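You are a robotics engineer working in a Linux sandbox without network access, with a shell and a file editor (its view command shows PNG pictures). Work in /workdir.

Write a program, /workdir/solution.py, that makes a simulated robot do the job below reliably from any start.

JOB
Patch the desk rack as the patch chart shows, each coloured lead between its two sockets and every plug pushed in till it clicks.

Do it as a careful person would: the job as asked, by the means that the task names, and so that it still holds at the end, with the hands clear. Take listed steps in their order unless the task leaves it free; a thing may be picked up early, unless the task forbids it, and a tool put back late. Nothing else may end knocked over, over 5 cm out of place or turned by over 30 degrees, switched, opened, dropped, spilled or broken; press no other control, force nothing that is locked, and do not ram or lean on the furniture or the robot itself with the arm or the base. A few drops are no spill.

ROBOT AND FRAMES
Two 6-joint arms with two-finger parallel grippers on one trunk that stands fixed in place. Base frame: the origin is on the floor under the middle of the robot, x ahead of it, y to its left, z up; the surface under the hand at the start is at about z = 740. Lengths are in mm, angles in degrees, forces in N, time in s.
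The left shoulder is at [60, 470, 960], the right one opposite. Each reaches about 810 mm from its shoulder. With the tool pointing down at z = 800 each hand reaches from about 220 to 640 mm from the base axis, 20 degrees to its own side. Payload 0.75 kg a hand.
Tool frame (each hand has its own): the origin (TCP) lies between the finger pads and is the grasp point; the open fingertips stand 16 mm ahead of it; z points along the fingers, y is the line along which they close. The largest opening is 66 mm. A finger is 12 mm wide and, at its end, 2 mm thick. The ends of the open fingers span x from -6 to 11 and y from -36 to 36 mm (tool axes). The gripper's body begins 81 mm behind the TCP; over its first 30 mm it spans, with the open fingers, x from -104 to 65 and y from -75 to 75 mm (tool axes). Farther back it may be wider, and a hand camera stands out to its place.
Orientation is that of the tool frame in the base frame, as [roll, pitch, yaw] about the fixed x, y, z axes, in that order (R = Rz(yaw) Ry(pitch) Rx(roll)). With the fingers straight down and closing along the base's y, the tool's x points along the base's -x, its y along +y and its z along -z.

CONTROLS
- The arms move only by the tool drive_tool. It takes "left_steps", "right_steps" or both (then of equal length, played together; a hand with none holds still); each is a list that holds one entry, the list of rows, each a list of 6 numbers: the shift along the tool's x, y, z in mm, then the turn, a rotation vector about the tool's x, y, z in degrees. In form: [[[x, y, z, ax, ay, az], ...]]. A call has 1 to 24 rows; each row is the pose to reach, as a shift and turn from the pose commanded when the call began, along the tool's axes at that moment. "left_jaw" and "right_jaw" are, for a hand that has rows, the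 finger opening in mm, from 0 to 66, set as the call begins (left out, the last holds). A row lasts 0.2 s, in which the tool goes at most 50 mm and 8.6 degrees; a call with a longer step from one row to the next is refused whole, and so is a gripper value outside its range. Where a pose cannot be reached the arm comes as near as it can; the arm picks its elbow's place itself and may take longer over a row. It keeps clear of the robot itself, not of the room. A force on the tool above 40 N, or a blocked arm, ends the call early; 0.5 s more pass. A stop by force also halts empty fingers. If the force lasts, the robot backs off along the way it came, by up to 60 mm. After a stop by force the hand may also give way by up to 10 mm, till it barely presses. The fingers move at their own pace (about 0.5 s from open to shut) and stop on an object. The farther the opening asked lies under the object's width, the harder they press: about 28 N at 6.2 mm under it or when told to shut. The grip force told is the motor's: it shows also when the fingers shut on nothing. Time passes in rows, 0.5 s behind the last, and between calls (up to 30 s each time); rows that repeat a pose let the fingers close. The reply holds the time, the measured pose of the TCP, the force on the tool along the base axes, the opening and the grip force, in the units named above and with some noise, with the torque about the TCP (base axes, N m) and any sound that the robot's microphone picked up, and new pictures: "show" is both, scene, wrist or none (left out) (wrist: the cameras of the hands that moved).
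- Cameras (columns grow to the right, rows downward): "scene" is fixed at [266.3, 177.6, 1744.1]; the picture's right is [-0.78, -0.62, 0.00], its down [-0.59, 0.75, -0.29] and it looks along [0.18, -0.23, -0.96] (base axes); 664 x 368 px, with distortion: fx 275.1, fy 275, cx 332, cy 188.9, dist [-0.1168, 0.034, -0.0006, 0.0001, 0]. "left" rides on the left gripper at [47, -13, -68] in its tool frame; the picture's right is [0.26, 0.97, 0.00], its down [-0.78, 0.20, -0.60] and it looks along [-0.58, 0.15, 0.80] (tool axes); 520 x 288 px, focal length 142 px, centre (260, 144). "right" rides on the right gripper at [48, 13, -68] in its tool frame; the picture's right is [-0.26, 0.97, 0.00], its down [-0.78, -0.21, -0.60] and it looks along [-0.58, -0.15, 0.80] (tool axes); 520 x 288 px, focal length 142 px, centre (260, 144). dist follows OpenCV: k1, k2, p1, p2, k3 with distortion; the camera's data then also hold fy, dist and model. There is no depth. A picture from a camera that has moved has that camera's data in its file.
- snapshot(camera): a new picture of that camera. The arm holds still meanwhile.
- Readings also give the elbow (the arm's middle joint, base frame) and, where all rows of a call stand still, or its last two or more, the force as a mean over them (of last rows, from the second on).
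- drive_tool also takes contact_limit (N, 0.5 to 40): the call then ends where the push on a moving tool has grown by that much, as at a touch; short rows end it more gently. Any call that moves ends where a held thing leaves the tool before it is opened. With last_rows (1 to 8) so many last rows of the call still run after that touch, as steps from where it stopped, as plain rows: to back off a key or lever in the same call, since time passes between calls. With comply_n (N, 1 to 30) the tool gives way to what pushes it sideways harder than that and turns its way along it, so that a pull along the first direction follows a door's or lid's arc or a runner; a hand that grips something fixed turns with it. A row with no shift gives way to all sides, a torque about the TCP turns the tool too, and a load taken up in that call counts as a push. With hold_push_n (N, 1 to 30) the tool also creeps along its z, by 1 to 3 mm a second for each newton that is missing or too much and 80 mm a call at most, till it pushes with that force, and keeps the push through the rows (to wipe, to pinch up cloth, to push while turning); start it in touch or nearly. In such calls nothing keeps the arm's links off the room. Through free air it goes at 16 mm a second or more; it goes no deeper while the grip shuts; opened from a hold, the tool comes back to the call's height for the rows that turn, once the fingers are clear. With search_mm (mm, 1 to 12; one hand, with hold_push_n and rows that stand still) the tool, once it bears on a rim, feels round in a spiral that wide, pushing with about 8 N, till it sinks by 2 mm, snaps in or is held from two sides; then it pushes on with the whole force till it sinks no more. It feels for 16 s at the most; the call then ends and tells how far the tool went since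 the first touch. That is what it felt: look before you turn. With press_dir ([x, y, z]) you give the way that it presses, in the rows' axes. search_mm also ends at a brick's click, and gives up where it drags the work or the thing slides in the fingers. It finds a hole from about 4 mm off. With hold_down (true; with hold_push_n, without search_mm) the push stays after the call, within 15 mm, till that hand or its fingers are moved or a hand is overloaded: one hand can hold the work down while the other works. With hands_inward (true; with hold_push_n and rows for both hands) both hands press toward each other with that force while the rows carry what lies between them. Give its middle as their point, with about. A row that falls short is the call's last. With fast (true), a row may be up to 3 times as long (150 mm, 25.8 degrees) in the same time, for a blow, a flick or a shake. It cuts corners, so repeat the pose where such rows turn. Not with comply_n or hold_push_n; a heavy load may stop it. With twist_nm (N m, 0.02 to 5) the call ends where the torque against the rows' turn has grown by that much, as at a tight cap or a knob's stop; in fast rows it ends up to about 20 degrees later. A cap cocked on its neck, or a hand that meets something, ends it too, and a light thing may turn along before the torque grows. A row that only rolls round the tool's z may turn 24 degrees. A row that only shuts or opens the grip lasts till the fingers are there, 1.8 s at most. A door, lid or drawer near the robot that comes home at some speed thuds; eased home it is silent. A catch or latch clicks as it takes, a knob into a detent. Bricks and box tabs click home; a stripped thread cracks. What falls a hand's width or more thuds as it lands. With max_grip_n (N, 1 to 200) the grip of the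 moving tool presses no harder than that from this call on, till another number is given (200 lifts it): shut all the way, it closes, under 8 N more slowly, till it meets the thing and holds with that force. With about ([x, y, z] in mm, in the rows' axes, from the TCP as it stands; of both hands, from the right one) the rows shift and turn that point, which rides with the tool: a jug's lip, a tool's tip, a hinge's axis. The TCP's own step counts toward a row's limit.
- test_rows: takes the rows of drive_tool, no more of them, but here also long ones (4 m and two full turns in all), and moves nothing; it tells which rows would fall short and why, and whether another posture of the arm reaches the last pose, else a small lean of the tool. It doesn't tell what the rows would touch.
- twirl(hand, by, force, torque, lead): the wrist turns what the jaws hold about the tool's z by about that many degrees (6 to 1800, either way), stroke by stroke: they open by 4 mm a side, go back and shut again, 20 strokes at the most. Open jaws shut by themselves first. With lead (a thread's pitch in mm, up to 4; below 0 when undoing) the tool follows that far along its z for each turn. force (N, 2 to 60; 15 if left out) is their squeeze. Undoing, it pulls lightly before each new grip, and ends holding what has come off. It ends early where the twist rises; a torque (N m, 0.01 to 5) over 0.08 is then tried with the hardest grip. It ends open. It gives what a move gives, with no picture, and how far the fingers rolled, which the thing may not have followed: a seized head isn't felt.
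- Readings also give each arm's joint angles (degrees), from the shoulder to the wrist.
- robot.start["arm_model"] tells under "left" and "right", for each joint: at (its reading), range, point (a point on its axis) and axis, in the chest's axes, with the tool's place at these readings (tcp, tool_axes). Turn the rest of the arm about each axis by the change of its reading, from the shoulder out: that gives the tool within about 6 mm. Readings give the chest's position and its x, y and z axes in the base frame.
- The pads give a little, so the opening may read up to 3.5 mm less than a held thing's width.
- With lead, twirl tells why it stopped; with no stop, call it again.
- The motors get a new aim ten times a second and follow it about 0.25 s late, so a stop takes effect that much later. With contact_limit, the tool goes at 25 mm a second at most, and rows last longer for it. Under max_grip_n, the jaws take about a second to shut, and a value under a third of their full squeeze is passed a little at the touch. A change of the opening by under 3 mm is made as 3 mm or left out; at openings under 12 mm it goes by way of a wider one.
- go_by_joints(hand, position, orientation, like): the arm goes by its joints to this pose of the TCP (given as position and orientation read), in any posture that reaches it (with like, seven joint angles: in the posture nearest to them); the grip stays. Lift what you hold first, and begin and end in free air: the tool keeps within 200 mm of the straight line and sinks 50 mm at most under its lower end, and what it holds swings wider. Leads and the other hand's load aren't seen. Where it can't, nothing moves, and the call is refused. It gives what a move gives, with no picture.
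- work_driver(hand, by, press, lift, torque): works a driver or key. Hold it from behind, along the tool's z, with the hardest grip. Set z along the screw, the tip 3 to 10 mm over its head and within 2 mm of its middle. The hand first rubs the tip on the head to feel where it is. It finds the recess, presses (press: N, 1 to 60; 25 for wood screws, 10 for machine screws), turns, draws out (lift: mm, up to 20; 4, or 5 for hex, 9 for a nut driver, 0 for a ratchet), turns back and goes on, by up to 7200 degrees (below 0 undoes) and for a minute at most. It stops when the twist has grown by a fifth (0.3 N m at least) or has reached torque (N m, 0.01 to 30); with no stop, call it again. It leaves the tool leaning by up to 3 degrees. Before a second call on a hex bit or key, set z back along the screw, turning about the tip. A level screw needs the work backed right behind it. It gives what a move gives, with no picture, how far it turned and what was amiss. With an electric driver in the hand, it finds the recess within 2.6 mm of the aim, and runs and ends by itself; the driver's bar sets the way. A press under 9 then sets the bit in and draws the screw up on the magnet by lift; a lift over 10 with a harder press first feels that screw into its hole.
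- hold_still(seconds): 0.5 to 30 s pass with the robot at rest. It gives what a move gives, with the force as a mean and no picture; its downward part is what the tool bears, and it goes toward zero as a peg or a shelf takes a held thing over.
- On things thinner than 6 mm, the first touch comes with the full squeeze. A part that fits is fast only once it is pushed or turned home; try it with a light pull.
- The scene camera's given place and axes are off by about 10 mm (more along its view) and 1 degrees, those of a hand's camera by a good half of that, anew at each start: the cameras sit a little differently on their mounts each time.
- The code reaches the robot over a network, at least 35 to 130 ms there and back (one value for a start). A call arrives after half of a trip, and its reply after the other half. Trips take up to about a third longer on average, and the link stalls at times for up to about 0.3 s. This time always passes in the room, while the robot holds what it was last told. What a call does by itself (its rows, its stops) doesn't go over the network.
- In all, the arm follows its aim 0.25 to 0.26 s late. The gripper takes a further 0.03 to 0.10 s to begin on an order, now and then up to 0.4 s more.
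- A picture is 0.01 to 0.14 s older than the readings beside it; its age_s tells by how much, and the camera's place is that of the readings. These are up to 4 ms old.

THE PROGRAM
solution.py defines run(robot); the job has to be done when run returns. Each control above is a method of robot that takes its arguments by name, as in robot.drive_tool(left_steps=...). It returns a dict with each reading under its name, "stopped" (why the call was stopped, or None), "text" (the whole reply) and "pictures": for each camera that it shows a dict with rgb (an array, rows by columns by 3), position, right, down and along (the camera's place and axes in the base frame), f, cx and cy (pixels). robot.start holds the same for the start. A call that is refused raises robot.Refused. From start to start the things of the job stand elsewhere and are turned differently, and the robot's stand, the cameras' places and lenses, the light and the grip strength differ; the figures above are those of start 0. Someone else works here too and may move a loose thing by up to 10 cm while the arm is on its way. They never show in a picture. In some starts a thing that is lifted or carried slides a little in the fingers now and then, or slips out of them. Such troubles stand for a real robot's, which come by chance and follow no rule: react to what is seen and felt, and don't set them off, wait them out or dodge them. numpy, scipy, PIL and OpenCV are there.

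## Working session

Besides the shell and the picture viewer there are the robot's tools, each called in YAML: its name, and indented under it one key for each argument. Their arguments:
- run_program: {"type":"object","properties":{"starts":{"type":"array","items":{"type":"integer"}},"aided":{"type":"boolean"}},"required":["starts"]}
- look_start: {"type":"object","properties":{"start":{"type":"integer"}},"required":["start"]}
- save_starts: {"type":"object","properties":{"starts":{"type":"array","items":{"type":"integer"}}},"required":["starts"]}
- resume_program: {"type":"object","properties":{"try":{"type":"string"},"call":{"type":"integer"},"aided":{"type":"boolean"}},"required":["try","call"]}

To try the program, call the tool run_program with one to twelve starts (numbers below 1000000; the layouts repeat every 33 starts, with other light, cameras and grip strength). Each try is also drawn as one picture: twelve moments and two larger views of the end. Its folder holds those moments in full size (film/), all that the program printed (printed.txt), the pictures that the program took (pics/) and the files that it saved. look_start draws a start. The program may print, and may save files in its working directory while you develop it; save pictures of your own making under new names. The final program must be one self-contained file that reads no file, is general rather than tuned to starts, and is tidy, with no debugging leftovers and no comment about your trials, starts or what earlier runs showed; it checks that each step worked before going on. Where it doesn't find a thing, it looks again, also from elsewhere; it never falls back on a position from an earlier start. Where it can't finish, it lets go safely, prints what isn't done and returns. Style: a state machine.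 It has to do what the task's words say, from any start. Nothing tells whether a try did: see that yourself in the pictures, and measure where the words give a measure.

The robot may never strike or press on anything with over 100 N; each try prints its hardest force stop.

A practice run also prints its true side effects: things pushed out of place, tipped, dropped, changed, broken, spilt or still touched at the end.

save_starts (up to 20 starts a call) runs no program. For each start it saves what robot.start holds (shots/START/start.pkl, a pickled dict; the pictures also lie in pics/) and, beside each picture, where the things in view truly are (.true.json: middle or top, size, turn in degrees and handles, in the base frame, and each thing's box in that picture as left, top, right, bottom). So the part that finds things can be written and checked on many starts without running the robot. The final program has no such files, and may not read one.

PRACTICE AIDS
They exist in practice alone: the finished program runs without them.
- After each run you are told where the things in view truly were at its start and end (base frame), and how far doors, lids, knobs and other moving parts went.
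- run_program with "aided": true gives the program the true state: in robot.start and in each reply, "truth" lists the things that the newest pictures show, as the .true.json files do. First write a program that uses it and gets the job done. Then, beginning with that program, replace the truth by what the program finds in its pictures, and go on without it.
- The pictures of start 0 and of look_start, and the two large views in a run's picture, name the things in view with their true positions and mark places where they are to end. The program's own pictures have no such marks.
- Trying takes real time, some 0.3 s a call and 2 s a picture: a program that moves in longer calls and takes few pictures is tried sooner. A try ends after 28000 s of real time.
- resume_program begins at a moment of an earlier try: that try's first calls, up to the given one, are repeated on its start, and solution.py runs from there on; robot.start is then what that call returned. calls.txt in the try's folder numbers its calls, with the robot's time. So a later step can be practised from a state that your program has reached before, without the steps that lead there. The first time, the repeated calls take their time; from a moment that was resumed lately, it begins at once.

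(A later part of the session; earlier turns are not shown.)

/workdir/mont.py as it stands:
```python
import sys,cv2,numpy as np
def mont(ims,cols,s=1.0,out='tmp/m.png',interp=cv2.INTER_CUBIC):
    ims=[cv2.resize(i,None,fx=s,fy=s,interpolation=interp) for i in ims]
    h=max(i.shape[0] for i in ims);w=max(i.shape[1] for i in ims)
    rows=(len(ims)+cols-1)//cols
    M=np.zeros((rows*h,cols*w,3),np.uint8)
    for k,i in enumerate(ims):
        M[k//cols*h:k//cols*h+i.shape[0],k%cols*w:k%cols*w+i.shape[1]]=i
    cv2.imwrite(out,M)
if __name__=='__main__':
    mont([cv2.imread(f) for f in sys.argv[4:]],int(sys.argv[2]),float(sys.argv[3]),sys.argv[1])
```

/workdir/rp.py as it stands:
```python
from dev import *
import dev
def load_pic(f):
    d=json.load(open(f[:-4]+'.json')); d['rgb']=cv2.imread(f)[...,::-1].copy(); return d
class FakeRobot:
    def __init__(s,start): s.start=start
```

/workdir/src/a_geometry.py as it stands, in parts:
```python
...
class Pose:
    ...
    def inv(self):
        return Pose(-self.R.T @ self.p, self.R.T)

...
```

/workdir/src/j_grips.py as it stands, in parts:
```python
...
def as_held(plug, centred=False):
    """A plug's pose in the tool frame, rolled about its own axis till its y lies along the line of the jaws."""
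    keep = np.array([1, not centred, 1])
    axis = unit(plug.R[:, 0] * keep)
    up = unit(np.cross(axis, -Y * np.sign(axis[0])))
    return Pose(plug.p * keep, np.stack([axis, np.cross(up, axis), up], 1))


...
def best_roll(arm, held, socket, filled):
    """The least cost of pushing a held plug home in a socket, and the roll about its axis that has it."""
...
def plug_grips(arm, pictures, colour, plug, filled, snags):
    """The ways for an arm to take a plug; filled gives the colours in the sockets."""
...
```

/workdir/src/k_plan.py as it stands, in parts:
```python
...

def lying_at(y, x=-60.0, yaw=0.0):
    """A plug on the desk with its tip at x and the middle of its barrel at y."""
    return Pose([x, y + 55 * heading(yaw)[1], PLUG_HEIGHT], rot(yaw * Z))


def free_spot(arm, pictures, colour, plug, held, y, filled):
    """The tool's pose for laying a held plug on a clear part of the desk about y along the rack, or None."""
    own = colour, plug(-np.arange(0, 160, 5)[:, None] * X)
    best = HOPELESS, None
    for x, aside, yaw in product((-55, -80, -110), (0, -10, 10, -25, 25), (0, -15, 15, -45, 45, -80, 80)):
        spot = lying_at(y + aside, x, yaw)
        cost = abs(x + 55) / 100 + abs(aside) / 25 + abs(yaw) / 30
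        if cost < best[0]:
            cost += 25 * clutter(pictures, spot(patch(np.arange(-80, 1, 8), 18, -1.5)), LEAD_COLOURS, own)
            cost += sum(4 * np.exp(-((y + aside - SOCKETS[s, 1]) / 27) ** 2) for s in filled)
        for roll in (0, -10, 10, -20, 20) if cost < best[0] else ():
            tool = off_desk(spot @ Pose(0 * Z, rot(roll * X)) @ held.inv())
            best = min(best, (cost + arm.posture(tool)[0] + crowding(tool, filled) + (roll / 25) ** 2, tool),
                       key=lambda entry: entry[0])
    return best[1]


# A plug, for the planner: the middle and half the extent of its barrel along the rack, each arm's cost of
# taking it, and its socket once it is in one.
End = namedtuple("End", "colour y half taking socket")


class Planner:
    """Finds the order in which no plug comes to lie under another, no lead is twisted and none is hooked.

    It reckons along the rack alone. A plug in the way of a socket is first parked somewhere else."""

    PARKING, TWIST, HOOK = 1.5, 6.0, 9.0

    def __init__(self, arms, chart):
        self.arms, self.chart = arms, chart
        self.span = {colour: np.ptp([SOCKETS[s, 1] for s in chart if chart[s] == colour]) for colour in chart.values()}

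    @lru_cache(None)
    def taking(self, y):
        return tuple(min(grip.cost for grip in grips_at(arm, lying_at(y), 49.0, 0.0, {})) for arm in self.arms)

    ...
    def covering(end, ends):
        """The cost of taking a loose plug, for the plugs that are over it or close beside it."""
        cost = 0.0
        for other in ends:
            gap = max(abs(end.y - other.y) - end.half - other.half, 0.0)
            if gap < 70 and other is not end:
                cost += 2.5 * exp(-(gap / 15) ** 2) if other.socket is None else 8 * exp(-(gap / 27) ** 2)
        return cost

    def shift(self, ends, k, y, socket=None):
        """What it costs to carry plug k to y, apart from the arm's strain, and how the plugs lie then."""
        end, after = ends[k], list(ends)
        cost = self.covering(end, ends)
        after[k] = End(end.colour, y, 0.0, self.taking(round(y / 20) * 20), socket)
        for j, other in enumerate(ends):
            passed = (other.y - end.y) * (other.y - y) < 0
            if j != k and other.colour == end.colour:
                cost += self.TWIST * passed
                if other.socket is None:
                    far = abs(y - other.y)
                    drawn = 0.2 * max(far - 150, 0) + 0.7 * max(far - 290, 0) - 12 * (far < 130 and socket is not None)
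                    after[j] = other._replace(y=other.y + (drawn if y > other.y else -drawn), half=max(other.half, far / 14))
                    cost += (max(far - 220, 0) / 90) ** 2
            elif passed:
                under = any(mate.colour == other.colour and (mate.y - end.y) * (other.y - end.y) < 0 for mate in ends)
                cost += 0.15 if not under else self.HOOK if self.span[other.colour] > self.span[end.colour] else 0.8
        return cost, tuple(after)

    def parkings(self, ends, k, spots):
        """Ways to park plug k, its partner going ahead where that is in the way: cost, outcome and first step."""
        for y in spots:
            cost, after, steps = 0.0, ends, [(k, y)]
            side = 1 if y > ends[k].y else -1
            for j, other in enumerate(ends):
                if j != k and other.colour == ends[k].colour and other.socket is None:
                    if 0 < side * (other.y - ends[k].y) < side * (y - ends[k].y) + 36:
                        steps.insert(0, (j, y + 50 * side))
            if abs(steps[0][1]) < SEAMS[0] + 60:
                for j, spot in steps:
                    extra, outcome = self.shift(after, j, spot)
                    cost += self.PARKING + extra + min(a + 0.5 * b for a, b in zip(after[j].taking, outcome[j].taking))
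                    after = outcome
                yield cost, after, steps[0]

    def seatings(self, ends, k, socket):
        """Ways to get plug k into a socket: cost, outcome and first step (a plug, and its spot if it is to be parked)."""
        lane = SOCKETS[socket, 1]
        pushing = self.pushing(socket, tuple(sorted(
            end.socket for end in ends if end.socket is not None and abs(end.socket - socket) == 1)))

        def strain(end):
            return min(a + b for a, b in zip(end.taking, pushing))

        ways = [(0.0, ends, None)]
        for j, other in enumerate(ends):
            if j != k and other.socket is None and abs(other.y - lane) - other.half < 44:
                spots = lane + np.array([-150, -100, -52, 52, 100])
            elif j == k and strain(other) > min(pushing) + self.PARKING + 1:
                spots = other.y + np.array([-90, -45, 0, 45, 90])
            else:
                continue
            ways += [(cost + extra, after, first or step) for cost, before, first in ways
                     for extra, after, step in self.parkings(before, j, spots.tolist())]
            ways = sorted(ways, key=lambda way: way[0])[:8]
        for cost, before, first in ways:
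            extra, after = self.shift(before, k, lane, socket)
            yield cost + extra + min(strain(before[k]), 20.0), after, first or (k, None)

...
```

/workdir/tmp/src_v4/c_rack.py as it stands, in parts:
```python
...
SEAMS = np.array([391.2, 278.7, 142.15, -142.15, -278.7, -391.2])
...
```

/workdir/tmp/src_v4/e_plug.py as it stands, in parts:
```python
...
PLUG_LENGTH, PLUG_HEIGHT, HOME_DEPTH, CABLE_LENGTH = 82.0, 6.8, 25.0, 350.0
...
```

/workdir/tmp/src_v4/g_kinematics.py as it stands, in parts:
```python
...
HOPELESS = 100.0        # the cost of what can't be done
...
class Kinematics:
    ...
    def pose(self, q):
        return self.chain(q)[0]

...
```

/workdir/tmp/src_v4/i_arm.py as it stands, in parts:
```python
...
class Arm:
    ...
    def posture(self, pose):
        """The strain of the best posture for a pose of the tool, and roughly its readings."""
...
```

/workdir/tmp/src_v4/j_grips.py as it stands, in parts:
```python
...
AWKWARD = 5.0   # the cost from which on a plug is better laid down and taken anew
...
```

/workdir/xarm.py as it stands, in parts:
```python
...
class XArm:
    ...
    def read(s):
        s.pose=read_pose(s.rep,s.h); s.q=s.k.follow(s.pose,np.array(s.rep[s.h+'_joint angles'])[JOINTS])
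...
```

```bash
cd /workdir && cat devlog.py build.sh fe2.py sm.py
```

```text
import pickle, time as _time
LOGS=[]
np.set_printoptions(suppress=True,precision=2,linewidth=200)
def plain(x):
    if isinstance(x,Pose): return (x.p,x.R)
    if isinstance(x,dict): return {a:plain(b) for a,b in x.items()}
    return x
CUR={'state':'','job':None,'arm':None,'looks':0}
def LOG(arm,kind,pics=None,**k):
    rep={a:b for a,b in arm.reply.items() if a!='pictures'}
    LOGS.append(plain(dict(kind=kind,state=CUR['state'],h=arm.hand,q=arm.q.copy(),rep=rep,pics=pics,mount=arm.mount,tool=arm.tool if arm.errors else None,**k)))
def P(*a):
    open('dev.txt','a').write(' '.join(str(x) for x in a)+'\n')
def _wrap(owner,name,after):
    f=getattr(owner,name) if owner else globals()[name]
    def g(*a,**k):
        r=f(*a,**k); after(r,*a,**k); return r
    g.__name__=name
    setattr(owner,name,g) if owner else globals().__setitem__(name,g)
def _take(r,arm,reply):
    if hasattr(arm,'errors'):
        CUR['arm']=arm
        ex=[l for l in reply['text'].split('\n') if not l.startswith(('left','right','chest','time','stops so far'))]
        if ex: P('    !',reply['time'],ex)
        LOG(arm,'take')
_wrap(Arm,'take',_take)
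_wrap(Arm,'glide',lambda r,arm,path,*a,**k:LOG(arm,'glide',target=path[-1],bias=arm.bias,band=arm.band,command=arm.command))
def _look(r,arm,*a):
    CUR['looks']+=1; r.n=CUR['looks']
    LOG(arm,'look',pics=arm.reply['pictures'][arm.hand],camera=r.camera,n=r.n,sees=arm.sees_rack,seated=set(CUR['job'].filled),origin=arm.errors.origin,ekf=arm.errors.state)
    if CUR['state'] in('calibrate',): P('  look',r.n,arm.hand,arm.sees_rack,CUR.get('track'))
_wrap(Arm,'look',_look)
_wrap(None,'track_rack',lambda r,*a:CUR.__setitem__('track',(round(r[2]),round(float(r[3]),2))))
def _rec(r,pic,prior,colour,spread):
    arm=CUR['arm']; p=r[0]; it=arm.tool.inv()@p
    LOG(arm,'plug',plug=p,prior=prior,colour=colour,n=pic.n,like=r.likeness,agree=r.agreeing,spread=spread)
    P('  see',pic.n,CUR['track'],colour,'like %.2f'%r.likeness,r.agreeing,'tip',p.p,'ax',np.array([yaw_of(p),np.degrees(p.R[2,0])]),'inhand',it.p,np.degrees([it.R[1,0],np.arctan2(it.R[2,0],it.R[0,0])]),'w',arm.width)
_wrap(None,'recognise_plug',_rec)
_wrap(Arm,'settle',lambda r,arm,pose,point,*a:P('  settle %.2f'%r,arm.tool(point)-pose(point),'q',arm.q))
def _press(r,arm,pose,point,force):
    j=CUR['job']; P('  press',force,(arm.tool@j.held).p-SOCKETS[j.move.socket],'F',arm.force,arm.width,arm.clicked)
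_wrap(Arm,'press',_press)
def _first(r,loose,moves,chart,seated):
    LOG(CUR['arm'],'loose',loose=[(c,plain(p)) for c,p in loose],views=[p.n for p in CUR['job'].pictures])
    P('  loose',[p.n for p in CUR['job'].pictures],' '.join('%s(%.0f,%.0f,%.0f)'%(c[0],*p.p[:2],yaw_of(p)) for c,p in loose))
_wrap(None,'first_move',_first)
def _state(name):
    f=getattr(Job,name)
    def g(self):
        CUR['state']=name; CUR['job']=self; m=self.move; t=CUR['arm'].reply['time'] if CUR['arm'] else 0
        extra=''
        if m and m.arm and name in('approach','grasp'): extra='%s %s->%d cost %.2f behind %d direct %s at %s yaw %.0f'%(m.arm.hand,m.colour,m.socket,m.cost,m.behind,m.direct,m.plug.p[:2],yaw_of(m.plug))
        if name in('push','back_out') and self.held: extra='tip %s F %s roll %d'%((m.arm.tool@self.held).p-SOCKETS[m.socket],m.arm.force,self.roll)
        P(t,name.upper(),extra)
        try: return f(self)
        except Interrupted as e: P('  INTERRUPTED',e); raise
    g.__name__=name; setattr(Job,name,g)
for _n in 'find_rack read_chart survey approach grasp lay_down withdraw carry enter back_out push release recover inspect regrip finish calibrate clear_view lift drag'.split():
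    if hasattr(Job,_n): _state(_n)
_wrap(Job,'setback',lambda r,self,why,state:P('  FAIL',why))
_wrap(None,'read_dots',lambda r,p:P('  dots',p.n,''.join('RYBWG-'[k] if v>0.9 else 'rybwg_'[k] if v>0 else '?' for k,v in zip(r.argmax(1),r.max(1)))))
_wrap(None,'find_chart',lambda r,p:P('  chart',r[0].minus(p.camera),'%.2f'%r[1]))
_wrap(None,'fit_mount',lambda r,*a:P('  mount %.2f'%r[1]))
_wrap(None,'way_up',lambda r,tool,held,f:P('  way_up',r,'bite %.1f'%bite(held)))
_run=run
def run(robot):
    t=_time.process_time()
    try: _run(robot)
    finally:
        P('cpu',_time.process_time()-t); pickle.dump(LOGS,open('log.pkl','wb'))
#!/bin/sh
cd /workdir
if [ "$1" = final ]; then cat src/*.py > solution.py; else cat src/*.py devlog.py > solution.py; fi
python -c "import solution" && python -m pyflakes solution.py 2>/dev/null; wc -l solution.py
from rp import *
st=pickle.load(open('shots/0/start.pkl','rb')); ORG=pickle.load(open('tmp/ORG.pkl','rb'))
A=[Arm(FakeRobot(st),h) for h in HANDS]
chart={1: "red", 2: "red", 3: "yellow", 4: "yellow", 5: "blue", 9: "blue", 6: "white", 10: "white",7: "green", 11: "green"}
for s in eval('['+sys.argv[1]+']'):
    o=ORG[s]
    for a in A: a.errors=Errors(a.kinematics,o,15)
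    PL=Planner(A,chart); t=time.time()
    loose=[(c,level(p.shifted(-o))) for c,p in truth(s)]
    loose=[(c,p if abs(yaw_of(p))<100 else p@Pose([-82,0,0],rot(180*Z))) for c,p in loose]
    ends=[End(c,p(-55*X)[1],27*abs(p.R[1,0]),tuple(min(g.cost for g in plug_grips(a,[],c,p,{},[])) for a in A),None) for c,p in loose]
    print(s,o[:2],end=' '); T=[]
    for it in range(22):
        t=time.time(); r=PL.first_step(ends,list(chart)); T.append(time.time()-t)
        if r is None: break
        k,so,spot=r; e=ends[k]
        c,ends=PL.shift(ends,k,SOCKETS[so,1] if spot is None else spot,so if spot is None else None)
        print('%s%.0f%s%s'%(e.colour[0],e.y,'>%d'%so if spot is None else '~%.0f'%spot,'(%.0f)'%c if c>1.5 else ''),end=' ',flush=True)
    print('| %.0fs max %.0f'%(sum(T),max(T)))
import sys,glob,re
for d in sorted(glob.glob('runs/%03d_*'%int(sys.argv[1])),key=lambda d:int(d.split('start')[1])):
    try: T=open(d+'/dev.txt').read().split('\n')
    except Exception: print(d,'no dev'); continue
    st=[l.split() for l in T if re.match(r'[0-9.]+ [A-Z]',l)]
    n=lambda k:sum(s[1]==k for s in st)
    print(d.split('_')[1],'t',st[-1][0],' '.join(f'{k[:5].lower()}:{n(k)}' for k in('APPROACH','GRASP','DRAG','LAY_DOWN','BACK_OUT','PUSH','REGRIP','RECOVER','CLEAR_VIEW') if n(k)),'snaps',sum('snap' in l for l in T),[l for l in T if l.startswith('cpu')])
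    t=0
    for l in T:
        if re.match(r'[0-9.]+ [A-Z]',l): t=l.split()[0]
        if 'FAIL' in l or ('    !' in l and 'heard' in l and 'snap' not in l): print('    ',t,re.sub(r'stopped in row \d+ |the force on the tool passed its limit| \(the readings.*|; the commanded.*','',l.strip())[:110])
```

```bash
cd /workdir && cat rp.py lg.py tl.py od.py pd.py && ls runs | tail -20 && ls tmp/src_v4 && cat runs/011_start0/dev.txt | head -60
```

```text
from dev import *
import dev
def load_pic(f):
    d=json.load(open(f[:-4]+'.json')); d['rgb']=cv2.imread(f)[...,::-1].copy(); return d
class FakeRobot:
    def __init__(s,start): s.start=start
from rp import *
def load(run):
    L=pickle.load(open(glob.glob(f'runs/{run}*/log.pkl')[0] if '_' in run else run,'rb')) if not run.endswith('pkl') else pickle.load(open(run,'rb'))
    return L
def loadrun(n,s): return pickle.load(open(f'runs/{n:03d}_start{s}/log.pkl','rb'))
def looks(L): return {e['n']:e for e in L if e['kind']=='look'}
def pic_of(e,hide=False):
    p=Picture(e['pics']); p.block_fingers(Pose(*e['mount'])); p.camera=Pose(*e['camera']); p.n=e['n']
    if hide:
        for s in e['seated']: mask_plug(p,in_socket(s,HOME_DEPTH),True)
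    return p
def label(im,t): cv2.putText(im,str(t),(4,14),0,.5,(0,0,0),3);cv2.putText(im,str(t),(4,14),0,.5,(255,255,255),1); return im
def show(L,ns,cols=3,s=1.0,crop=None,marks=True):
    K=looks(L); ims=[]
    for n in ns:
        e=K[n]; p=pic_of(e); im=bgr(p,s)
        F=[f for f in L if f['kind']=='plug' and f['n']==n]
        if F and marks: dots(im,plug_pixels(p,Pose(*F[0]['plug']),*PLUG_EDGES[:3]),s,r=.7)
        if crop: im=im[int(crop[1]*s):int(crop[3]*s),int(crop[0]*s):int(crop[2]*s)].copy()
        ims.append(label(im,f"{n} {e['state']} {e['rep']['time']}"))
    mont(ims,cols)
if __name__=='__main__':
    a=sys.argv; show(loadrun(int(a[1]),int(a[2])),eval('['+a[3]+']'),int(a[4]),float(a[5]),eval(a[6]) if len(a)>6 else None)
import sys,re
n,s,t0,t1=int(sys.argv[1]),sys.argv[2],float(sys.argv[3]),float(sys.argv[4]); pat=sys.argv[5] if len(sys.argv)>5 else '.'; t=0
for l in open('runs/%03d_start%s/dev.txt'%(n,s)):
    if re.match(r'[0-9.]+ [A-Z]',l): t=float(l.split()[0])
    if t0<=t<=t1 and re.search(pat,l) and not re.search(r"\['stops so far[^']*'\]",l): print(re.sub(r'\s+',' ',l).replace('[ ','[').replace(' ]',']').replace('the commanded pose is now the measured one','').replace('(the readings are from after the stop)','')[:190])
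import sys,glob,re
for d in sorted(glob.glob('runs/%03d_*'%int(sys.argv[1])),key=lambda d:int(d.split('start')[1])):
    T=open(d+'/dev.txt').read().split('\n'); out=[]; first=None; cur=''
    for l in T:
        if 'loose' in l and first is None: first=l.split(']',1)[1]
        m=re.search(r'GRASP (\w+) (\w+)->(\d+)',l)
        if m: cur=m[1][0].upper()+m[2][0]+m[3]
        if 'heard: snap' in l: out.append(cur)
        if 'FAIL' in l and ('force' in l or 'blocked' in l or "go in" in l) and (not out or out[-1]!='!'+cur): out.append('!'+cur)
    P=sorted(re.findall(r'(\w)\((-?\d+),(-?\d+),(-?\d+)\)',first),key=lambda p:-int(p[2]))
    print(d.split('_')[1],' '.join(p[0]+p[2] for p in P)); print('      ',' '.join(out))
import sys,glob,re
SY=(360.2, 310.4, 244.45, 176.15, 100, 50, 0,-50, -100, -176.15, -244.45, -310.4, -360.2)
for d in sorted(sum([glob.glob('runs/%03d_*'%int(a)) for a in sys.argv[1].split(',')],[]),key=lambda d:int(d.split('start')[1])):
    T=open(d+'/dev.txt').read().split('\n'); prev=None; cur=None; snap=False
    print(d)
    for l in T:
        m=re.search(r'GRASP (\w+) (\w+)->(\d+).*behind (\d+).*at \[ *(\S+) +(\S+) *\] yaw (\S+)',l)
        if m: cur=m
        if 'heard: snap' in l: snap=True
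        if 'loose' in l:
            P=[(p[0],*map(int,p[1:])) for p in re.findall(r'(\w)\((-?\d+),(-?\d+),(-?\d+)\)',l)]
            if prev and snap and cur:
                x,y=float(cur[5]),float(cur[6]); c=cur[2][0]
                old=sorted(prev,key=lambda p:(p[0]!=c,abs(p[1]-x)+abs(p[2]-y)))[1:]
                s=''
                for p in old:
                    N=sorted([q for q in P if q[0]==p[0]],key=lambda q:abs(q[1]-p[1])+abs(q[2]-p[2]))
                    if not N: s+=' %s lost'%(p,)
                    elif p[0]==c or abs(N[0][1]-p[1])+abs(N[0][2]-p[2])>12: s+=' %s%s>%s'%(p[0],p[1:],N[0][1:])
                print('  %s %s(%.0f,%.0f,%s)b%s->%d:'%(cur[1][0],c,x,y,cur[7],cur[4],SY[int(cur[3])]),s.replace(', ',','))
            prev=P; snap=False
002_start1
004_start0
005_start0
006_start10
007_start10
008_start10
009_start10
010_start0
010_start10
011_start0
011_start1
011_start11
011_start17
011_start19
011_start32
011_start7
011_start9
a_geometry.py
b_picture.py
c_rack.py
d_fingers.py
e_plug.py
f_chart.py
g_kinematics.py
h_errors.py
i_arm.py
j_grips.py
k_plan.py
m_job.py
0 FIND_RACK 
0 CALIBRATE 
  mount 1.00
  look 1 left True (20, 0.44)
  mount 0.99
  look 2 right True (28, 0.31)
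  look 3 left True (50, 0.26)
  look 4 left True (70, 0.29)
  look 5 left True (76, 0.4)
  look 6 left True (58, 0.31)
  look 7 right True (76, 0.37)
  look 8 right True (93, 0.4)
  look 9 right True (91, 0.51)
  look 10 right True (69, 0.42)
41.7 READ_CHART 
  chart [-0.94  3.33 -9.47 -0.05 -2.07  0.02] 0.83
  dots 11 -RRYYBWG-????
  chart [ 2.25 -2.05 -5.21 -0.14 -1.09  0.56] 0.97
  dots 13 ????YBWG-BWG-
58.4 SURVEY 
  loose [15, 16] r(-35,149,-16) r(-47,100,-14) y(-49,254,-23) y(-69,206,-22) b(-31,-196,-4) b(-27,-144,-3) w(-57,-17,-31) w(-84,-62,-31) g(-35,-273,-2) g(-36,-322,-0)
61.6 APPROACH left red->2 cost 0.02 behind 42 direct True at [-47.15 100.01] yaw -14
  see 17 (58, 0.5) red like 0.96 83 tip [-47.29  99.51   7.12] ax [-13.82   0.31] inhand [14.37  2.03 76.64] [-0.08 29.2 ] w 65.6
72.2 GRASP left red->2 cost 0.02 behind 42 direct True at [-47.29  99.51] yaw -14
  see 18 (8, 0.41) red like 0.96 83 tip [-47.24  99.56   6.98] ax [-13.94  -0.67] inhand [32.54 -0.4  44.14] [ 0.01 30.48] w 23.8
  see 19 (5, 0.25) red like 0.97 82 tip [-46.94  99.57   6.7 ] ax [-14.03  -0.87] inhand [36.83  0.   32.33] [-0.41 30.98] w 24.1
81.6 LIFT 
  way_up [0 0 0] bite 5.6
  see 20 (49, 0.53) red like 0.96 79 tip [-48.41 101.81  44.42] ax [-14.03  -1.56] inhand [36.94 -0.4  32.01] [-0.64 30.71] w 12.6
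84.4 CARRY 
88.5 ENTER 
  see 21 (50, 0.45) red like 0.97 75 tip [-22.74 244.29  35.61] ax [-0.09  0.51] inhand [37.01 -0.4  31.87] [-0.56 30.26] w 12.6
  see 22 (50, 0.44) red like 0.97 72 tip [-14.39 244.75  34.06] ax [0.23 0.29] inhand [37.06 -0.41 31.8 ] [-0.65 30.02] w 12.6
  see 23 (53, 0.44) red like 0.97 75 tip [ -8.36 244.3   34.23] ax [ 0.05 -0.47] inhand [36.95 -0.32 31.96] [-0.5  30.45] w 12.6
  settle 0.79 [-2.71 -0.15  0.38] q [  41.67   36.8    97.87  -46.71   27.17 -102.79]
95.9 PUSH tip [ 7.17 -0.53 -0.3 ] F [-2.   0.1 -0.3] roll 0
  press 5 [ 8.58 -0.19 -0.21] F [-11.1   2.9   3.8] 12.6 False
  press 9 [11.84  0.01 -0.2 ] F [-7.7  1.8  0.7] 12.6 False
  press 13 [15.62  0.01  0.05] F [-12.8   0.5   1.3] 12.6 False
  press 16 [20.43  0.4  -0.34] F [-15.6   1.    1.4] 12.6 False
    ! 101.9 ['heard: snap']
  press 18.5 [25.63  0.4   0.32] F [-17.6   0.7   0.9] 12.6 True
101.9 RELEASE 
  see 24 (39, 0.27) red like 0.96 76 tip [ 21.48 244.34  32.87] ax [ 0.2  -0.86] inhand [37.43 -0.6  58.24] [-1.3  31.19] w 23.5
  see 24 (39, 0.27) red like 0.94 76 tip [ 21.48 244.35  32.85] ax [ 0.2  -0.91] inhand [37.41 -0.6  58.26] [-1.3  31.24] w 23.5
106.8 WITHDRAW 
110.5 SURVEY 
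  loose [25, 26] r(-39,145,-38) y(-70,205,-24) y(-50,253,-23) b(-27,-145,-4) b(-31,-196,-4) w(-57,-17,-31) w(-84,-62,-31) g(-35,-272,-1) g(-36,-324,-1)
114.9 APPROACH left red->1 cost 0.55 behind 42 direct True at [-39.35 144.65] yaw -38
  see 27 (32, 0.5) red like 0.95 83 tip [-36.04 149.32   5.29] ax [-29.35  -2.82] inhand [13.61 -3.99 79.46] [-8.42 32.34] w 65.6
125.0 GRASP left red->1 cost 0.20 behind 42 direct True at [-36.04 149.32] yaw -29
  see 28 (14, 0.42) red like 0.97 83 tip [-36.3  149.2    5.65] ax [-29.48  -3.1 ] inhand [33.74 -0.98 44.12] [-0.09 27.24] w 23.8
  see 29 (8, 0.3) red like 0.97 82 tip [-36.21 149.27   5.81] ax [-29.57  -3.21] inhand [39.67 -0.17 29.79] [ 0.07 27.48] w 24.1
134.7 LIFT 
  way_up [0 0 0] bite 6.6
  see 30 (31, 0.47) red like 0.96 79 tip [-37.69 151.05  48.02] ax [-29.51  -3.51] inhand [39.78  0.12 29.66] [ 0.15 27.09] w 12.6
137.5 CARRY 
141.6 ENTER 
  see 31 (37, 0.44) red like 0.97 71 tip [-24.83 308.56  34.06] ax [0.07 0.08] inhand [39.85 -0.06 29.37] [-0.1 26.6] w 12.6
  see 32 (43, 0.44) red like 0.97 71 tip [-14.19 309.89  34.08] ax [-0.02 -0.63] inhand [39.76 -0.04 29.55] [-0.06 27.07] w 12.6
```

View /workdir/start0/pics/000_scene.png

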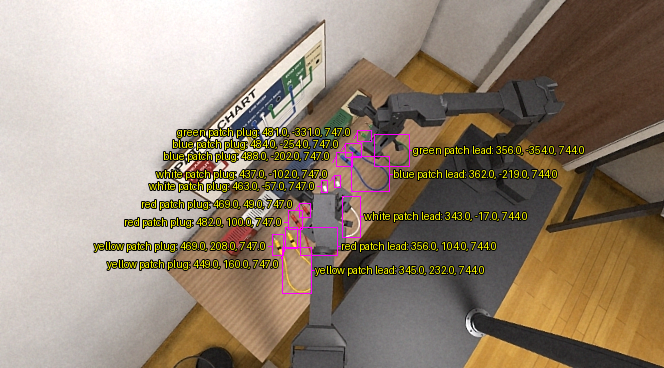

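```bash
cd /workdir && ls runs/011_start0 runs/011_start0/film && python od.py 11 && python sm.py 11 | head -80 && grep -n "loose" runs/011_start0/dev.txt
```

```text
runs/011_start0:
calls.txt
dev.txt
film
film.png
log.pkl
pics
printed.txt
solution.py

runs/011_start0/film:
00_0s.png
01_38s.png
02_84s.png
03_109s.png
04_158s.png
05_219s.png
06_311s.png
07_435s.png
08_605s.png
09_711s.png
10_836s.png
11_946s.png
start0 y254 y206 r149 r100 w-17 w-62 b-144 b-196 g-273 g-322
       Lr2 Lr1 Rb9 Rb5 Rg11 Rg7 Rw6 Rw10 Ly3 Ly4 Ly3
start1 y283 y232 r166 r117 w78 w28 b-71 b-122 g-250 g-297
       Lr2 Lw6 Ly4 Ly3 Lr1 Rb9 Rb5 Rg11 Rg7
start7 y288 y238 r136 r83 w-2 w-53 b-157 b-209 g-293 g-345
       Lw6 Rw10 Ly3 Lr2 Ly4 Lr1 Rg7 Rb9 !Rg11
start9 y322 y278 r141 r96 w42 w-17 b-68 b-120 g-233 g-297
       Ly3 Ly4 Lw6 Rw10 Lr2 Rb9 !Rb5 Rg11 Lr1 Rg7
start11 y332 y285 r114 r64 w-1 w-55 b-83 b-108 g-220 g-272
       Rg11 Lw6 Rw10 Rg7 Ly3 Ly4 Lr2 Lr1 Rb9 !Rb5
start17 y293 y243 r113 r63 w31 w-20 b-161 b-208 g-268 g-316
       Ly3 Lr2 Lr1 Rb9 Rw6 Rb5 Rw10 Rg11 Rg7 Ly4
start19 y264 y219 r153 r108 w11 w-45 b-131 b-192 g-213 g-264
       Lr2 Lr1 Rb9 Lw6 Rg11 Rw10 Rb5 !Ly3 Ly4 !Rg7 Rg11
start32 y279 y232 r161 r122 w-1 w-42 b-128 b-176 g-247 g-300
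       Lr2 Ly3 Ly4 Lr1 Lw6 Rw10 Rb9 !Rb5 !Lb5 Rg11 Rg7 !Rb5
start0 t 940.7 appro:20 grasp:20 push:12 regri:1 snaps 11 ['cpu 98.032924525']
     484.5 FAIL it isn't home
     523.8 FAIL the fingers don't get down round it
     544.4 FAIL the fingers don't get down round it
     616.7 FAIL the fingers don't get down round it
     638.9 FAIL the fingers don't get down round it
     662.5 FAIL the fingers don't get down round it
     685.3 FAIL the fingers don't get down round it
     708.0 FAIL the fingers don't get down round it
     730.6 FAIL the fingers don't get down round it
     752.9 FAIL the fingers don't get down round it
     788.4 ! 792.8 ['heard: pop']
     824.5 FAIL it isn't in its socket
start1 t 837.5 appro:19 grasp:13 drag:2 back_:1 push:10 regri:1 snaps 9 ['cpu 108.217405227']
     253.1 FAIL the fingers don't get down round it
     487.4 FAIL it isn't home
     738.4 FAIL it isn't where it was
     759.2 FAIL No plug that is still wanted shows where a hand can take it.
     799.8 FAIL No plug that is still wanted shows where a hand can take it.
start7 t 2166.0 appro:52 grasp:13 lay_d:4 back_:2 push:9 regri:1 recov:13 snaps 8 ['cpu 511.040962451']
     341.6 FAIL lift ended early: (left hand): the held thing left the tool
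     519.3 FAIL the fingers don't get down round it
     1050.2 FAIL there is no room for the hand
     1178.2 FAIL it isn't where it was
     1400.8 FAIL there is no room for the hand
     1532.3 FAIL carry ended early: (right hand):  at 40 N
     1534.8 FAIL lay_down ended early: (right hand):  at 54 N
     1537.1 FAIL lay_down ended early: (right hand):  at 48 N
     1539.4 FAIL lay_down ended early: (right hand):  at 51 N
     1541.8 FAIL withdraw ended early: (right hand):  at 40 N
     1742.0 FAIL approach ended early: (right hand):  at 40 N
     1758.5 FAIL survey ended early: out of reach
     1764.4 FAIL survey ended early: out of reach
     1852.1 FAIL there is no room for the hand
     1884.2 FAIL approach ended early: (right hand):  at 40 N
     1993.5 FAIL approach ended early: (right hand):  at 40 N
     2008.2 FAIL survey ended early: out of reach
     2013.9 FAIL survey ended early: out of reach
     2058.5 FAIL No plug that is still wanted shows where a hand can take it.
     2105.8 FAIL it isn't home
start9 t 1384.2 appro:24 grasp:21 lay_d:2 back_:8 push:16 regri:6 recov:3 snaps 9 ['cpu 157.92122151']
     152.4 FAIL lift ended early: (left hand): the held thing left the tool
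     399.9 FAIL the fingers don't get down round it
     476.9 FAIL the fingers don't get down round it
     500.2 FAIL the fingers don't get down round it
     524.5 FAIL the fingers don't get down round it
     548.8 FAIL the fingers don't get down round it
     572.5 FAIL the fingers don't get down round it
     668.7 FAIL it doesn't go in
     723.2 FAIL it doesn't go in
     787.0 FAIL push ended early: (right hand):  at 40 N
     800.6 FAIL it isn't home
     845.5 FAIL it isn't home
     884.0 FAIL it isn't home
     923.1 FAIL it isn't home
     961.5 FAIL it isn't home
     984.8 FAIL lift ended early: (right hand): the held thing left the tool
     1058.7 FAIL the fingers don't get down round it
     1239.0 FAIL it isn't home
     1296.4 FAIL it isn't home
start11 t 818.4 appro:12 grasp:12 lay_d:5 push:10 regri:1 recov:6 clear:1 snaps 9 ['cpu 78.53913502600001']
     0 FAIL The left hand's camera doesn't make out the rack.
     627.2 FAIL carry ended early: (right hand):  at 40 N
     632.9 FAIL lay_down ended early: (right hand): the arm was blocked
     642.4 FAIL withdraw ended early: (right hand): the held thing left the tool
     661.5 FAIL it isn't where it was
     706.4 FAIL enter ended early: (right hand):  at 40 N
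     710.6 FAIL lay_down ended early: (right hand): the arm was blocked
     715.9 FAIL lay_down ended early: (right hand): the arm was blocked
     744.7 FAIL it isn't home
start17 t 816.4 appro:14 grasp:14 drag:2 back_:3 push:10 snaps 10 ['cpu 96.979674628']
     273.1 FAIL the fingers don't get down round it
     661.0 FAIL the fingers don't get down round it
start19 t 1364.2 appro:20 grasp:18 drag:1 lay_d:2 back_:13 push:16 regri:5 recov:7 snaps 9 ['cpu 134.814087944']
     535.5 FAIL the fingers don't get down round it
     577.8 FAIL carry ended early: (left hand):  at 40 N
     651.8 FAIL it isn't home
     667.5 FAIL push ended early: (left hand): the held thing left the tool
     780.0 FAIL push ended early: (left hand): the held thing left the tool
     795.5 FAIL approach ended early: out of reach
21:  loose [15, 16] r(-35,149,-16) r(-47,100,-14) y(-49,254,-23) y(-69,206,-22) b(-31,-196,-4) b(-27,-144,-3) w(-57,-17,-31) w(-84,-62,-31) g(-35,-273,-2) g(-36,-322,-0)
48:  loose [25, 26] r(-39,145,-38) y(-70,205,-24) y(-50,253,-23) b(-27,-145,-4) b(-31,-196,-4) w(-57,-17,-31) w(-84,-62,-31) g(-35,-272,-1) g(-36,-324,-1)
76:  loose [35, 36] y(-51,251,-26) y(-71,202,-28) b(-28,-146,-6) b(-32,-195,-3) w(-84,-62,-31) w(-58,-16,-31) g(-36,-324,-1) g(-35,-273,-2)
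104:  loose [45, 46] y(-49,253,-23) y(-72,202,-28) b(-7,-130,1) w(-58,-16,-30) w(-84,-63,-31) g(-35,-273,-3) g(-36,-324,-1)
132:  loose [55, 56] y(-49,254,-23) y(-70,206,-24) w(-58,-17,-31) w(-83,-62,-31) g(-34,-272,-1) g(-36,-323,0)
160:  loose [65, 66] y(-50,252,-24) y(-72,204,-26) w(-57,-17,-31) w(-83,-62,-32) g(-2,-251,3)
188:  loose [75, 76] y(-49,254,-22) y(-71,205,-25) w(-57,-16,-31) w(-84,-65,-31)
216:  loose [85, 86] y(-50,251,-25) y(-71,205,-24) w(-37,-98,-20)
266:  loose [100, 101] y(-49,253,-22) y(-71,204,-26)
275:  loose [105, 106] y(-49,253,-22) y(-71,206,-24)
284:  loose [110, 111] y(-47,253,-22) y(-70,205,-25)
313:  loose [120, 121] y(-6,202,24)
322:  loose [125, 126] y(-6,203,25)
343:  loose [130, 131] y(-3,213,29)
352:  loose [135, 136] y(0,218,28)
361:  loose [140, 141] y(-0,223,30)
370:  loose [145, 146] y(-3,224,33)
379:  loose [150, 151] y(-4,206,32)
396:  loose [155, 156] y(-3,225,38)
474:  loose [177, 178] y(-46,191,54)
```

```bash
cd /workdir && time python fe2.py 0,1,2,3,4,5
```

```text
0 [555. -60.] r163>1 r122~48 y225>4 y269>3(2) r48>2 w-35~-100 w10>6 b-141>5 b-174>9 g-323>11 g-259>7 w-112>10 | 6s max 3
1 [555.  40.] w22~-52 w74>6 r173>1 r133~48 y228>4 y272>3(3) r48>2 b-84>5(2) g-273~-192 g-320>11 w-64>10 g-180>7 b-128>9 | 9s max 3
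2 [555. -60.] b-159>5 w-51>6 b-182>9 y271>4 g-316>11 g-253>7 y310~362 r183>1 w-108>10 r140>2(3) y362>3 | 5s max 3
3 [ 505. -110.] w31~-52 w82>6 b-93>5 b-134>9 g-301>11 y257>4(2) y286~362 r200>1 r152>2 y362>3 w-64~-102 g-237>7 w-102>10 | 8s max 3
4 [555. -10.] w20~-52 w73>6 g-295>11 y262~208 y302~258 r180>1 r132~48 y208>4 y257>3 r48>2 b-95>5 w-64~-200 g-232>7 w-200>10 b-134>9 | 9s max 2
5 [505. -10.] g-286>11 w30~-52 w81>6 b-113>5 w-64~-102 g-222>7 b-146>9 y228>4 w-102>10 y274~410 r193>1 r142>2(2) y410>3 | 8s max 3
real	0m47.687s
user	0m47.690s
sys	0m0.063s
```

```bash
cd /workdir && cat dev.py ev.py ek.py | head -90; grep -h "out of reach" runs/011_start*/dev.txt | cut -c1-330 | head -8
```

```text
import glob,pickle,time,json,sys
for _f in sorted(glob.glob('/workdir/src/*.py')): exec(compile(open(_f).read(),_f,'exec'))
from mont import mont
np.set_printoptions(suppress=True,precision=2,linewidth=170)
def bgr(pic,s=1):
    return cv2.resize(np.clip(pic.rgb[...,::-1],0,255).astype(np.uint8),None,fx=s,fy=s,interpolation=cv2.INTER_CUBIC)
def dots(im,uv,s,col=(255,0,255),r=1):
    for u in np.asarray(uv).reshape(-1,2):
        if np.abs(u).max()<5000: cv2.circle(im,tuple(np.rint(((u+.5)*s-.5)*16).astype(int)),int(r*16),col,-1,cv2.LINE_AA,4)
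def rectify(pic,cam,o,a,b,w,h,img=None):
    i,j=np.meshgrid(np.arange(w),np.arange(h))
    uv=pic.project(cam,np.array(o,float)+i[...,None]*np.array(a,float)+j[...,None]*np.array(b,float))
    return cv2.remap(pic.rgb if img is None else img,uv.astype(np.float32),None,cv2.INTER_CUBIC),pic.free(uv)
def read_pose(rep,h): return Pose(rep[h+'_position'],Rotation.from_euler('xyz',rep[h+'_orientation'],degrees=True).as_matrix())
COLS=('yellow','red','white','blue','green')
def truth(s):
    T=json.load(open(glob.glob(f'shots/{s}/pics/*scene*.true.json')[0]))['things']
    return [(t['name'].split()[0],Pose(np.array(t['centre'])+41*heading(t['yaw']+90),rot((t['yaw']+90)*Z))) for t in T if t['name'].endswith('plug')]
def yaw_of(p): return np.degrees(np.arctan2(p.R[1,0],p.R[0,0]))
def scatter(x,y,c=None,title='',w=250,h=250):
    im=np.full((h,w,3),255,np.uint8); x=np.array(x);y=np.array(y); x0,x1,y0,y1=x.min(),x.max(),y.min(),y.max()
    f=lambda a,b:(int(10+(a-x0)/(x1-x0+1e-9)*(w-20)),int(h-10-(b-y0)/(y1-y0+1e-9)*(h-45)))
    cv2.line(im,f(0,y0),f(0,y1),(200,200,200));cv2.line(im,f(x0,0),f(x1,0),(200,200,200))
    for k in range(len(x)): cv2.circle(im,f(x[k],y[k]),2,{'r':(0,0,255),'g':(0,160,0),'b':(255,0,0)}[c[k] if c is not None else 'b'],-1)
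    cv2.putText(im,title,(2,11),0,.4,0);cv2.putText(im,f'x {x0:.2f}..{x1:.2f} y {y0:.2f}..{y1:.2f}',(2,25),0,.4,0);cv2.rectangle(im,(0,0),(w-1,h-1),0);return im
from lg import *
ORG=pickle.load(open('tmp/ORG.pkl','rb'))
def true_plug(e,colour,near,o):
    T=[t for t in e['rep'].get('truth',[]) if t['name']==colour+' patch plug']
    if not T: return None
    t=min(T,key=lambda t:np.linalg.norm(np.array(t['centre'])-o-near(-41*X)))
    c=np.array(t['centre'])-o
    if np.linalg.norm(c-near(-41*X))>15: return None
    yaw=t['yaw']+90; pitch=t['tilt']-90
    if heading(yaw)@near.R[:,0]<0: yaw+=180; pitch=np.nan
    R=rot(yaw*Z)@rot(-np.nan_to_num(pitch)*Y)
    return Pose(c+41*R[:,0],R),pitch
def samples(runs):
    out=[]
    for n,s in runs:
        L=loadrun(n,s); K=looks(L); o=ORG[s%33]+[0,0,0]; last=None
        for f in L:
            if f['kind']=='plug' and f['n']!=last:
                last=f['n']; e=K[f['n']]; r=true_plug(e,f['colour'],Pose(*f['plug']),o)
                if r: out.append(dict(run=(n,s),f=f,e=e,true=r[0],pitch=r[1],held=e['rep'][e['h']+'_gripper_width']<14))
    return out
def table(S,est):
    rows={}
    for d in S:
        p=est(d); t=d['true']; 
        if p is None: continue
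        err=np.r_[p(-41*X)-t(-41*X),np.degrees(np.arcsin(p.R[2,0]))-d['pitch'],p.p[2]-t.p[2]]
        rows.setdefault(('held' if d['held'] else d['f']['state'],d['f']['colour']),[]).append(err)
    for k in sorted(rows): a=np.array(rows[k]); print('%-9s%-7s'%k,'%3d'%len(a),'mean',np.nanmean(a,0),'sd',np.nanstd(a,0))
if __name__=='__main__':
    S=samples([(10,0),(10,10)]); table(S,lambda d:Pose(*d['f']['plug']))
from lg import *
def jumps(n,s,thr=4):
    L=loadrun(n,s); last={}; out=[]
    for e in L:
        if e['kind']=='take' and e['tool']: last[e['h']]=e
        if e['kind']=='look' and e['h'] in last and e['state']!='calibrate':
            d=Pose(*e['tool']).minus(Pose(*last[e['h']]['tool']))
            out.append((e['n'],e['h'][0],e['state'],e['rep']['time'],np.linalg.norm(d[:3]),np.linalg.norm(d[3:]),e['sees'],np.abs(e['ekf'][6:12]).max()))
    return out
if __name__=='__main__':
  for d in sorted(glob.glob('runs/%03d_*'%int(sys.argv[1]))):
    s=int(d.split('start')[1]); J=jumps(int(sys.argv[1]),s); a=np.array([j[4] for j in J if j[6]])
    print(s,len(J),np.percentile(a,[50,90,99]),'blind enter',[j[0] for j in J if j[2]=='enter' and not j[6]][:12],'|',' '.join('%d%s:%s@%.0f:%.0f/%.1f'%j[:6] for j in J if j[4]>4.5)[:420])
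  INTERRUPTED out of reach
  FAIL approach ended early: out of reach
  INTERRUPTED out of reach
  FAIL withdraw ended early: out of reach
  INTERRUPTED out of reach
  FAIL withdraw ended early: out of reach
  INTERRUPTED out of reach
  FAIL approach ended early: out of reach
```

```bash
cd /workdir && python - <<'EOF'
import re
def sub(f,a,b,n=1):
    s=open(f).read(); assert s.count(a)>=1,(f,a); open(f,'w').write(s.replace(a,b) if n==0 else s.replace(a,b,n))
# planner
f='src/k_plan.py'
sub(f,'''# A plug, for the planner: the middle and half the extent of its barrel along the rack, each arm's cost of
# taking it, and its socket once it is in one.
End = namedtuple("End", "colour y half taking socket")
''','''def choose_grip(arms, pictures, colour, plug, socket, spot, filled, snags):
    """The best grip on a plug that is to go into a socket or, if a spot is given, to be parked there."""
    best = np.inf, None
    for grip in sorted((grip for arm in arms for grip in plug_grips(arm, pictures, colour, plug, filled, snags)),
                       key=lambda grip: grip.cost):
        if grip.cost >= best[0]:
            break
        if spot is not None:
            onward = min(0.5 * grip.arm.posture(lying_at(spot) @ grip.pose)[0], 2 * AWKWARD)
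        elif grip.handy:
            onward = min(best_roll(grip.arm, as_held(grip.pose.inv()), socket, filled)[0], AWKWARD)
        else:
            onward = 0.0
        best = min(best, (grip.cost + onward, grip), key=lambda entry: entry[0])
    return best[1] if best[0] < HOPELESS else None


# A plug, for the planner: the middle and half the extent of its barrel along the rack, each arm's cost of
# taking it, its socket once it is in one, and the leads that were carried across its own.
End = namedtuple("End", "colour y half taking socket under")
''')
sub(f,'PARKING, TWIST, HOOK = 1.5, 6.0, 9.0','PARKING, TWIST, HOOK = 1.0, 6.0, 9.0')
sub(f,'if gap < 70 and other is not end:','if gap < 80 and other is not end:')
sub(f,'8 * exp(-(gap / 27) ** 2)','8 * exp(-(gap / 31) ** 2)')
sub(f,'after[k] = End(end.colour, y, 0.0, self.taking(round(y / 20) * 20), socket)','after[k] = End(end.colour, y, 0.0, self.taking(round(y / 20) * 20), socket, end.under)')
sub(f,'''                under = any(mate.colour == other.colour and (mate.y - end.y) * (other.y - end.y) < 0 for mate in ends)
                cost += 0.15 if not under else self.HOOK if self.span[other.colour] > self.span[end.colour] else 0.8
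''','''                after[j] = other._replace(under=other.under | {end.colour})
                if any(other.colour in mate.under for mate in ends if mate.colour == end.colour):
                    cost += 1.0 if self.span[end.colour] > max(self.span[other.colour], CABLE_LENGTH / 2) else self.HOOK
''')
sub(f,'product((-55, -80, -110), (0, -10, 10, -25, 25)','product((-45, -70, -105), (0, -10, 10, -25, 25)')
sub(f,'abs(x + 55) / 100','abs(x + 45) / 100')
sub(f,'def lying_at(y, x=-60.0, yaw=0.0)','def lying_at(y, x=-50.0, yaw=0.0)')
sub(f,'spots = lane + np.array([-150, -100, -52, 52, 100])','spots = lane + np.array([-150, -100, -55, 55, 100, 150])')
sub(f,'''            if abs(steps[0][1]) < SEAMS[0] + 60:''','''            if abs(steps[0][1]) < SEAMS[0] + 40:''')
s=open('fe2.py').read().replace(",None) for c,p in loose]",",None,frozenset()) for c,p in loose]"); open('fe2.py','w').write(s)
EOF
(python fe2.py 0,1,2,3,4,5,6,7,8,9,10,11,12,13,14,15,16 > tmp/p1.txt & python fe2.py 17,18,19,20,21,22,23,24,25,26,27,28,29,30,31,32 > tmp/p2.txt; wait); cat tmp/p1.txt tmp/p2.txt | sed 's/\[.*\]//; s/ |.*max/ |/'
```

```text
0  w-35~-100 w10>6 b-141>5 r163~205 b-174>9 g-271>7 g-298>11 r112~155 y225>4(2) y269~365 r205>1 r156>2 y365>3 w-112>10(2) | 3
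1  b-135>9 g-320~-365 g-273>11 w22>10 w20~200 b-72>5 w200>6 r173~205 r126~155 y228>4 y272~410 r205>1 r156>2 y410>3 g-377>7(6) | 4
2  b-159>5 b-182>9 w-51>6 g-265>7 r183~205 r134~155 y271>4 y310~365 r205>1 g-293>11 r156>2 y365>3 w-108>10(2) | 4
3  w31~-55 w82>6 y257>4(2) y286~365 r200>1 b-93>5 b-134>9 r152>2 y365>3 w-67~-105 g-249>7 g-281>11 w-105>10 | 4
4  g-295>11 g-232~-189 w20>10 w20~150 b-95>5 g-189>7 w150>6 r180~205 r125~155 y262>4 y291~365 b-134>9 r205>1 r156>2 y365>3 | 4
5  g-286>11 w30~-55 w81>6 b-113>5 g-222~-94 b-146>9 w-67>10 g-94>7 r137~155 y228>4 y274~410 r193>1 r156>2 y410>3 | 4
6  g-285>11 w-24~-55 w27>6 r137~200 r100~155 y263>4 y296~365 r200>1 b-118>5 g-221~-94 b-155>9 w-67>10 g-94>7 r156>2 y365>3 | 4
7  w2>6 b-154~-121 y256~205 b-206>9 y305~255 r144>1 r106~45 y205>4 y254>3 r45>2 b-109~-109 b-109>5 g-285~-94 g-318>11 w-62>10 g-108>7 | 4
8  g-258>11 w11>10 w19~200 b-77>5 w200>6 g-195>7 b-120>9 r174~205 r123~155 y245>4 y285~410 r205>1 r156>2 y410>3 | 4
9  g-282>11 g-237~-189 w-20>10 y249~160 y294~210 r122>1 r94~250 w12~105 b-81>5 g-189>7 b-128>9 w105>6 y160>4 y222>3 r250>2 | 4
10  g-261>11 y257~160 y308~210 r126>1 r85~45 y160>4 y222>3 r45>2 b-109>5 g-202~-94 b-148>9 w-46>10 w-18>6 g-94>7 | 4
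11  w7>6 y303~160 y344~210 r125>1 g-271>11 r91~250 y160>4 y222>3 r250>2 b-135>5(3) g-206~-94 b-142>9 w-56>10(2) g-94>7 | 4
12  g-203>11 w64~-50 b-14>5 w113>6 y343>4 y362~160 r258>1 r196>2 y160>3 w-62>10(3) b-78~-105 g-153>7 b-105>9 | 4
13  g-287>11 w17~-55 w69>6 r170~250 r119~200 y287>4 y321~160 r250>1 r188>2 y160>3 b-103>5 g-227~-94 b-145>9 w-67>10 g-94>7 | 3
14  g-276>11 g-213~-94 w-18>10 b-119>9 w8~200 b-62>5 w200>6 r167~250 r117~200 y290>4 y321~160 g-94>7 r250>1 r188>2 y160>3 | 3
15  y266~160 y313~210 r119>1 r88~250 w-1>6 y160>4 y222>3 r250>2 b-163>5 b-192>9 w-63~-105 g-287>7 g-311>11 w-105>10 | 3
16  y253>4 w-2>10 y294~365 r189>1 b-136>9 w18~200 b-84>5 w200>6 r147>2(2) y365>3 g-308>7 g-314>11 | 4
17  y238~160 y290~210 r128>1 r94~45 y160>4 y222>3 r45>2 g-310>11 b-134>5 b-163>9 g-247~-94 w-57>10(4) w-30>6 g-94>7 | 3
18  b-131>9 g-276~-94 g-308>11 w29>10 r157~205 r111~155 w21~105 b-67>5 w105>6 y236>4 y276~365 r205>1 g-108>7 r156>2 y365>3 | 4
19  w-10>6 b-147~-102 b-102>5 y238>4 w-76~-105 g-212>7 g-251>11 b-163>9 w-105>10 y278~410 r180>1 r141>2(4) y410>3 | 4
20  w8>6 g-291>11 b-103>5 g-229~-94 b-140>9 w-58>10(2) g-94>7 y274~160 y319~210 r151>1(3) r125~250 y160>4 y222>3 r250>2 | 4
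21  w4>6 r144~200 g-267>11 r96~155 y231>4 b-111>5(2) g-203~-94 b-134>9 w-59>10 g-94>7 y276~410 r200>1 r156>2 y410>3 | 4
22  w-17>6 r161~205 r110~155 b-123>5 w-81~-200 g-263>7 g-287>11 w-200>10 y243>4 y280~365 b-158>9 r205>1 r156>2 y365>3 | 3
23  w-18~-55 w31>6 b-125>5 b-162>9 r141~155 y286>4 y320~365 r193>1 r156>2 y365>3 w-67>10 g-301>7 g-313>11 | 3
24  w78~-5 w130~45 g-274>11 g-216~-121 w-5>10 b-89>9 w17~150 b-36>5 w150>6 y298>4 g-121>7 y329~160 r260>1 r197>2 y160>3 | 4
25  w2~-100 w53>6 b-160~-70 b-70>5 y253>4 b-192>9 g-269>7(2) g-289>11 w-112>10(2) y289~410 r176>1 r141>2(4) y410>3 | 5
26  y260~160 y311~210 r126>1 g-265>11 w-13~-55 r97~0 y160>4 y222>3 r0>2 w39>6 b-106>5 g-208~-94 b-145>9 w-67>10 g-94>7 | 4
27  y279~160 y324~210 r130>1 r96~250 g-282~-189 g-332>11 w-21>10 w4~105 b-91>5 g-177>7 b-132>9 w105>6 y160>4 y222>3 r250>2 | 4
28  w-7~-55 w44>6 g-299>11 y234~205 y280~255 r166>1 r126~45 y205>4 y254>3 r45>2 b-125>5 w-67~-105 g-238>7 b-166>9 w-105>10 | 3
29  b-169>9 y262~160 y312~210 r121>1 w-23~-55 w25>6 r88~250 y160>4 y222>3 r250>2 b-105>5 w-67~-105 g-258>7 g-285>11 w-105>10 | 3
30  r133>1 r103~-50 y210>4 y260>3(2) r-50>2 w-10~-55 w41>6 b-91>5 w-67~-200 g-261>7 g-288>11 w-200>10 b-134>9 | 4
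31  g-292>11 y242~205 y294~255 r164>1 r123~45 y205>4 y254>3 r45>2 b-107>5 g-232~-94 b-140>9 w-48>10 w-24>6 g-94>7 | 4
32  r182>1 r146~-50 y215>4 y261>3(2) r-50>2 g-304>11 w-13~-100 b-150~-76 w29>6 b-76>5 g-240>7 b-178>9 w-112>10(2) | 5
```

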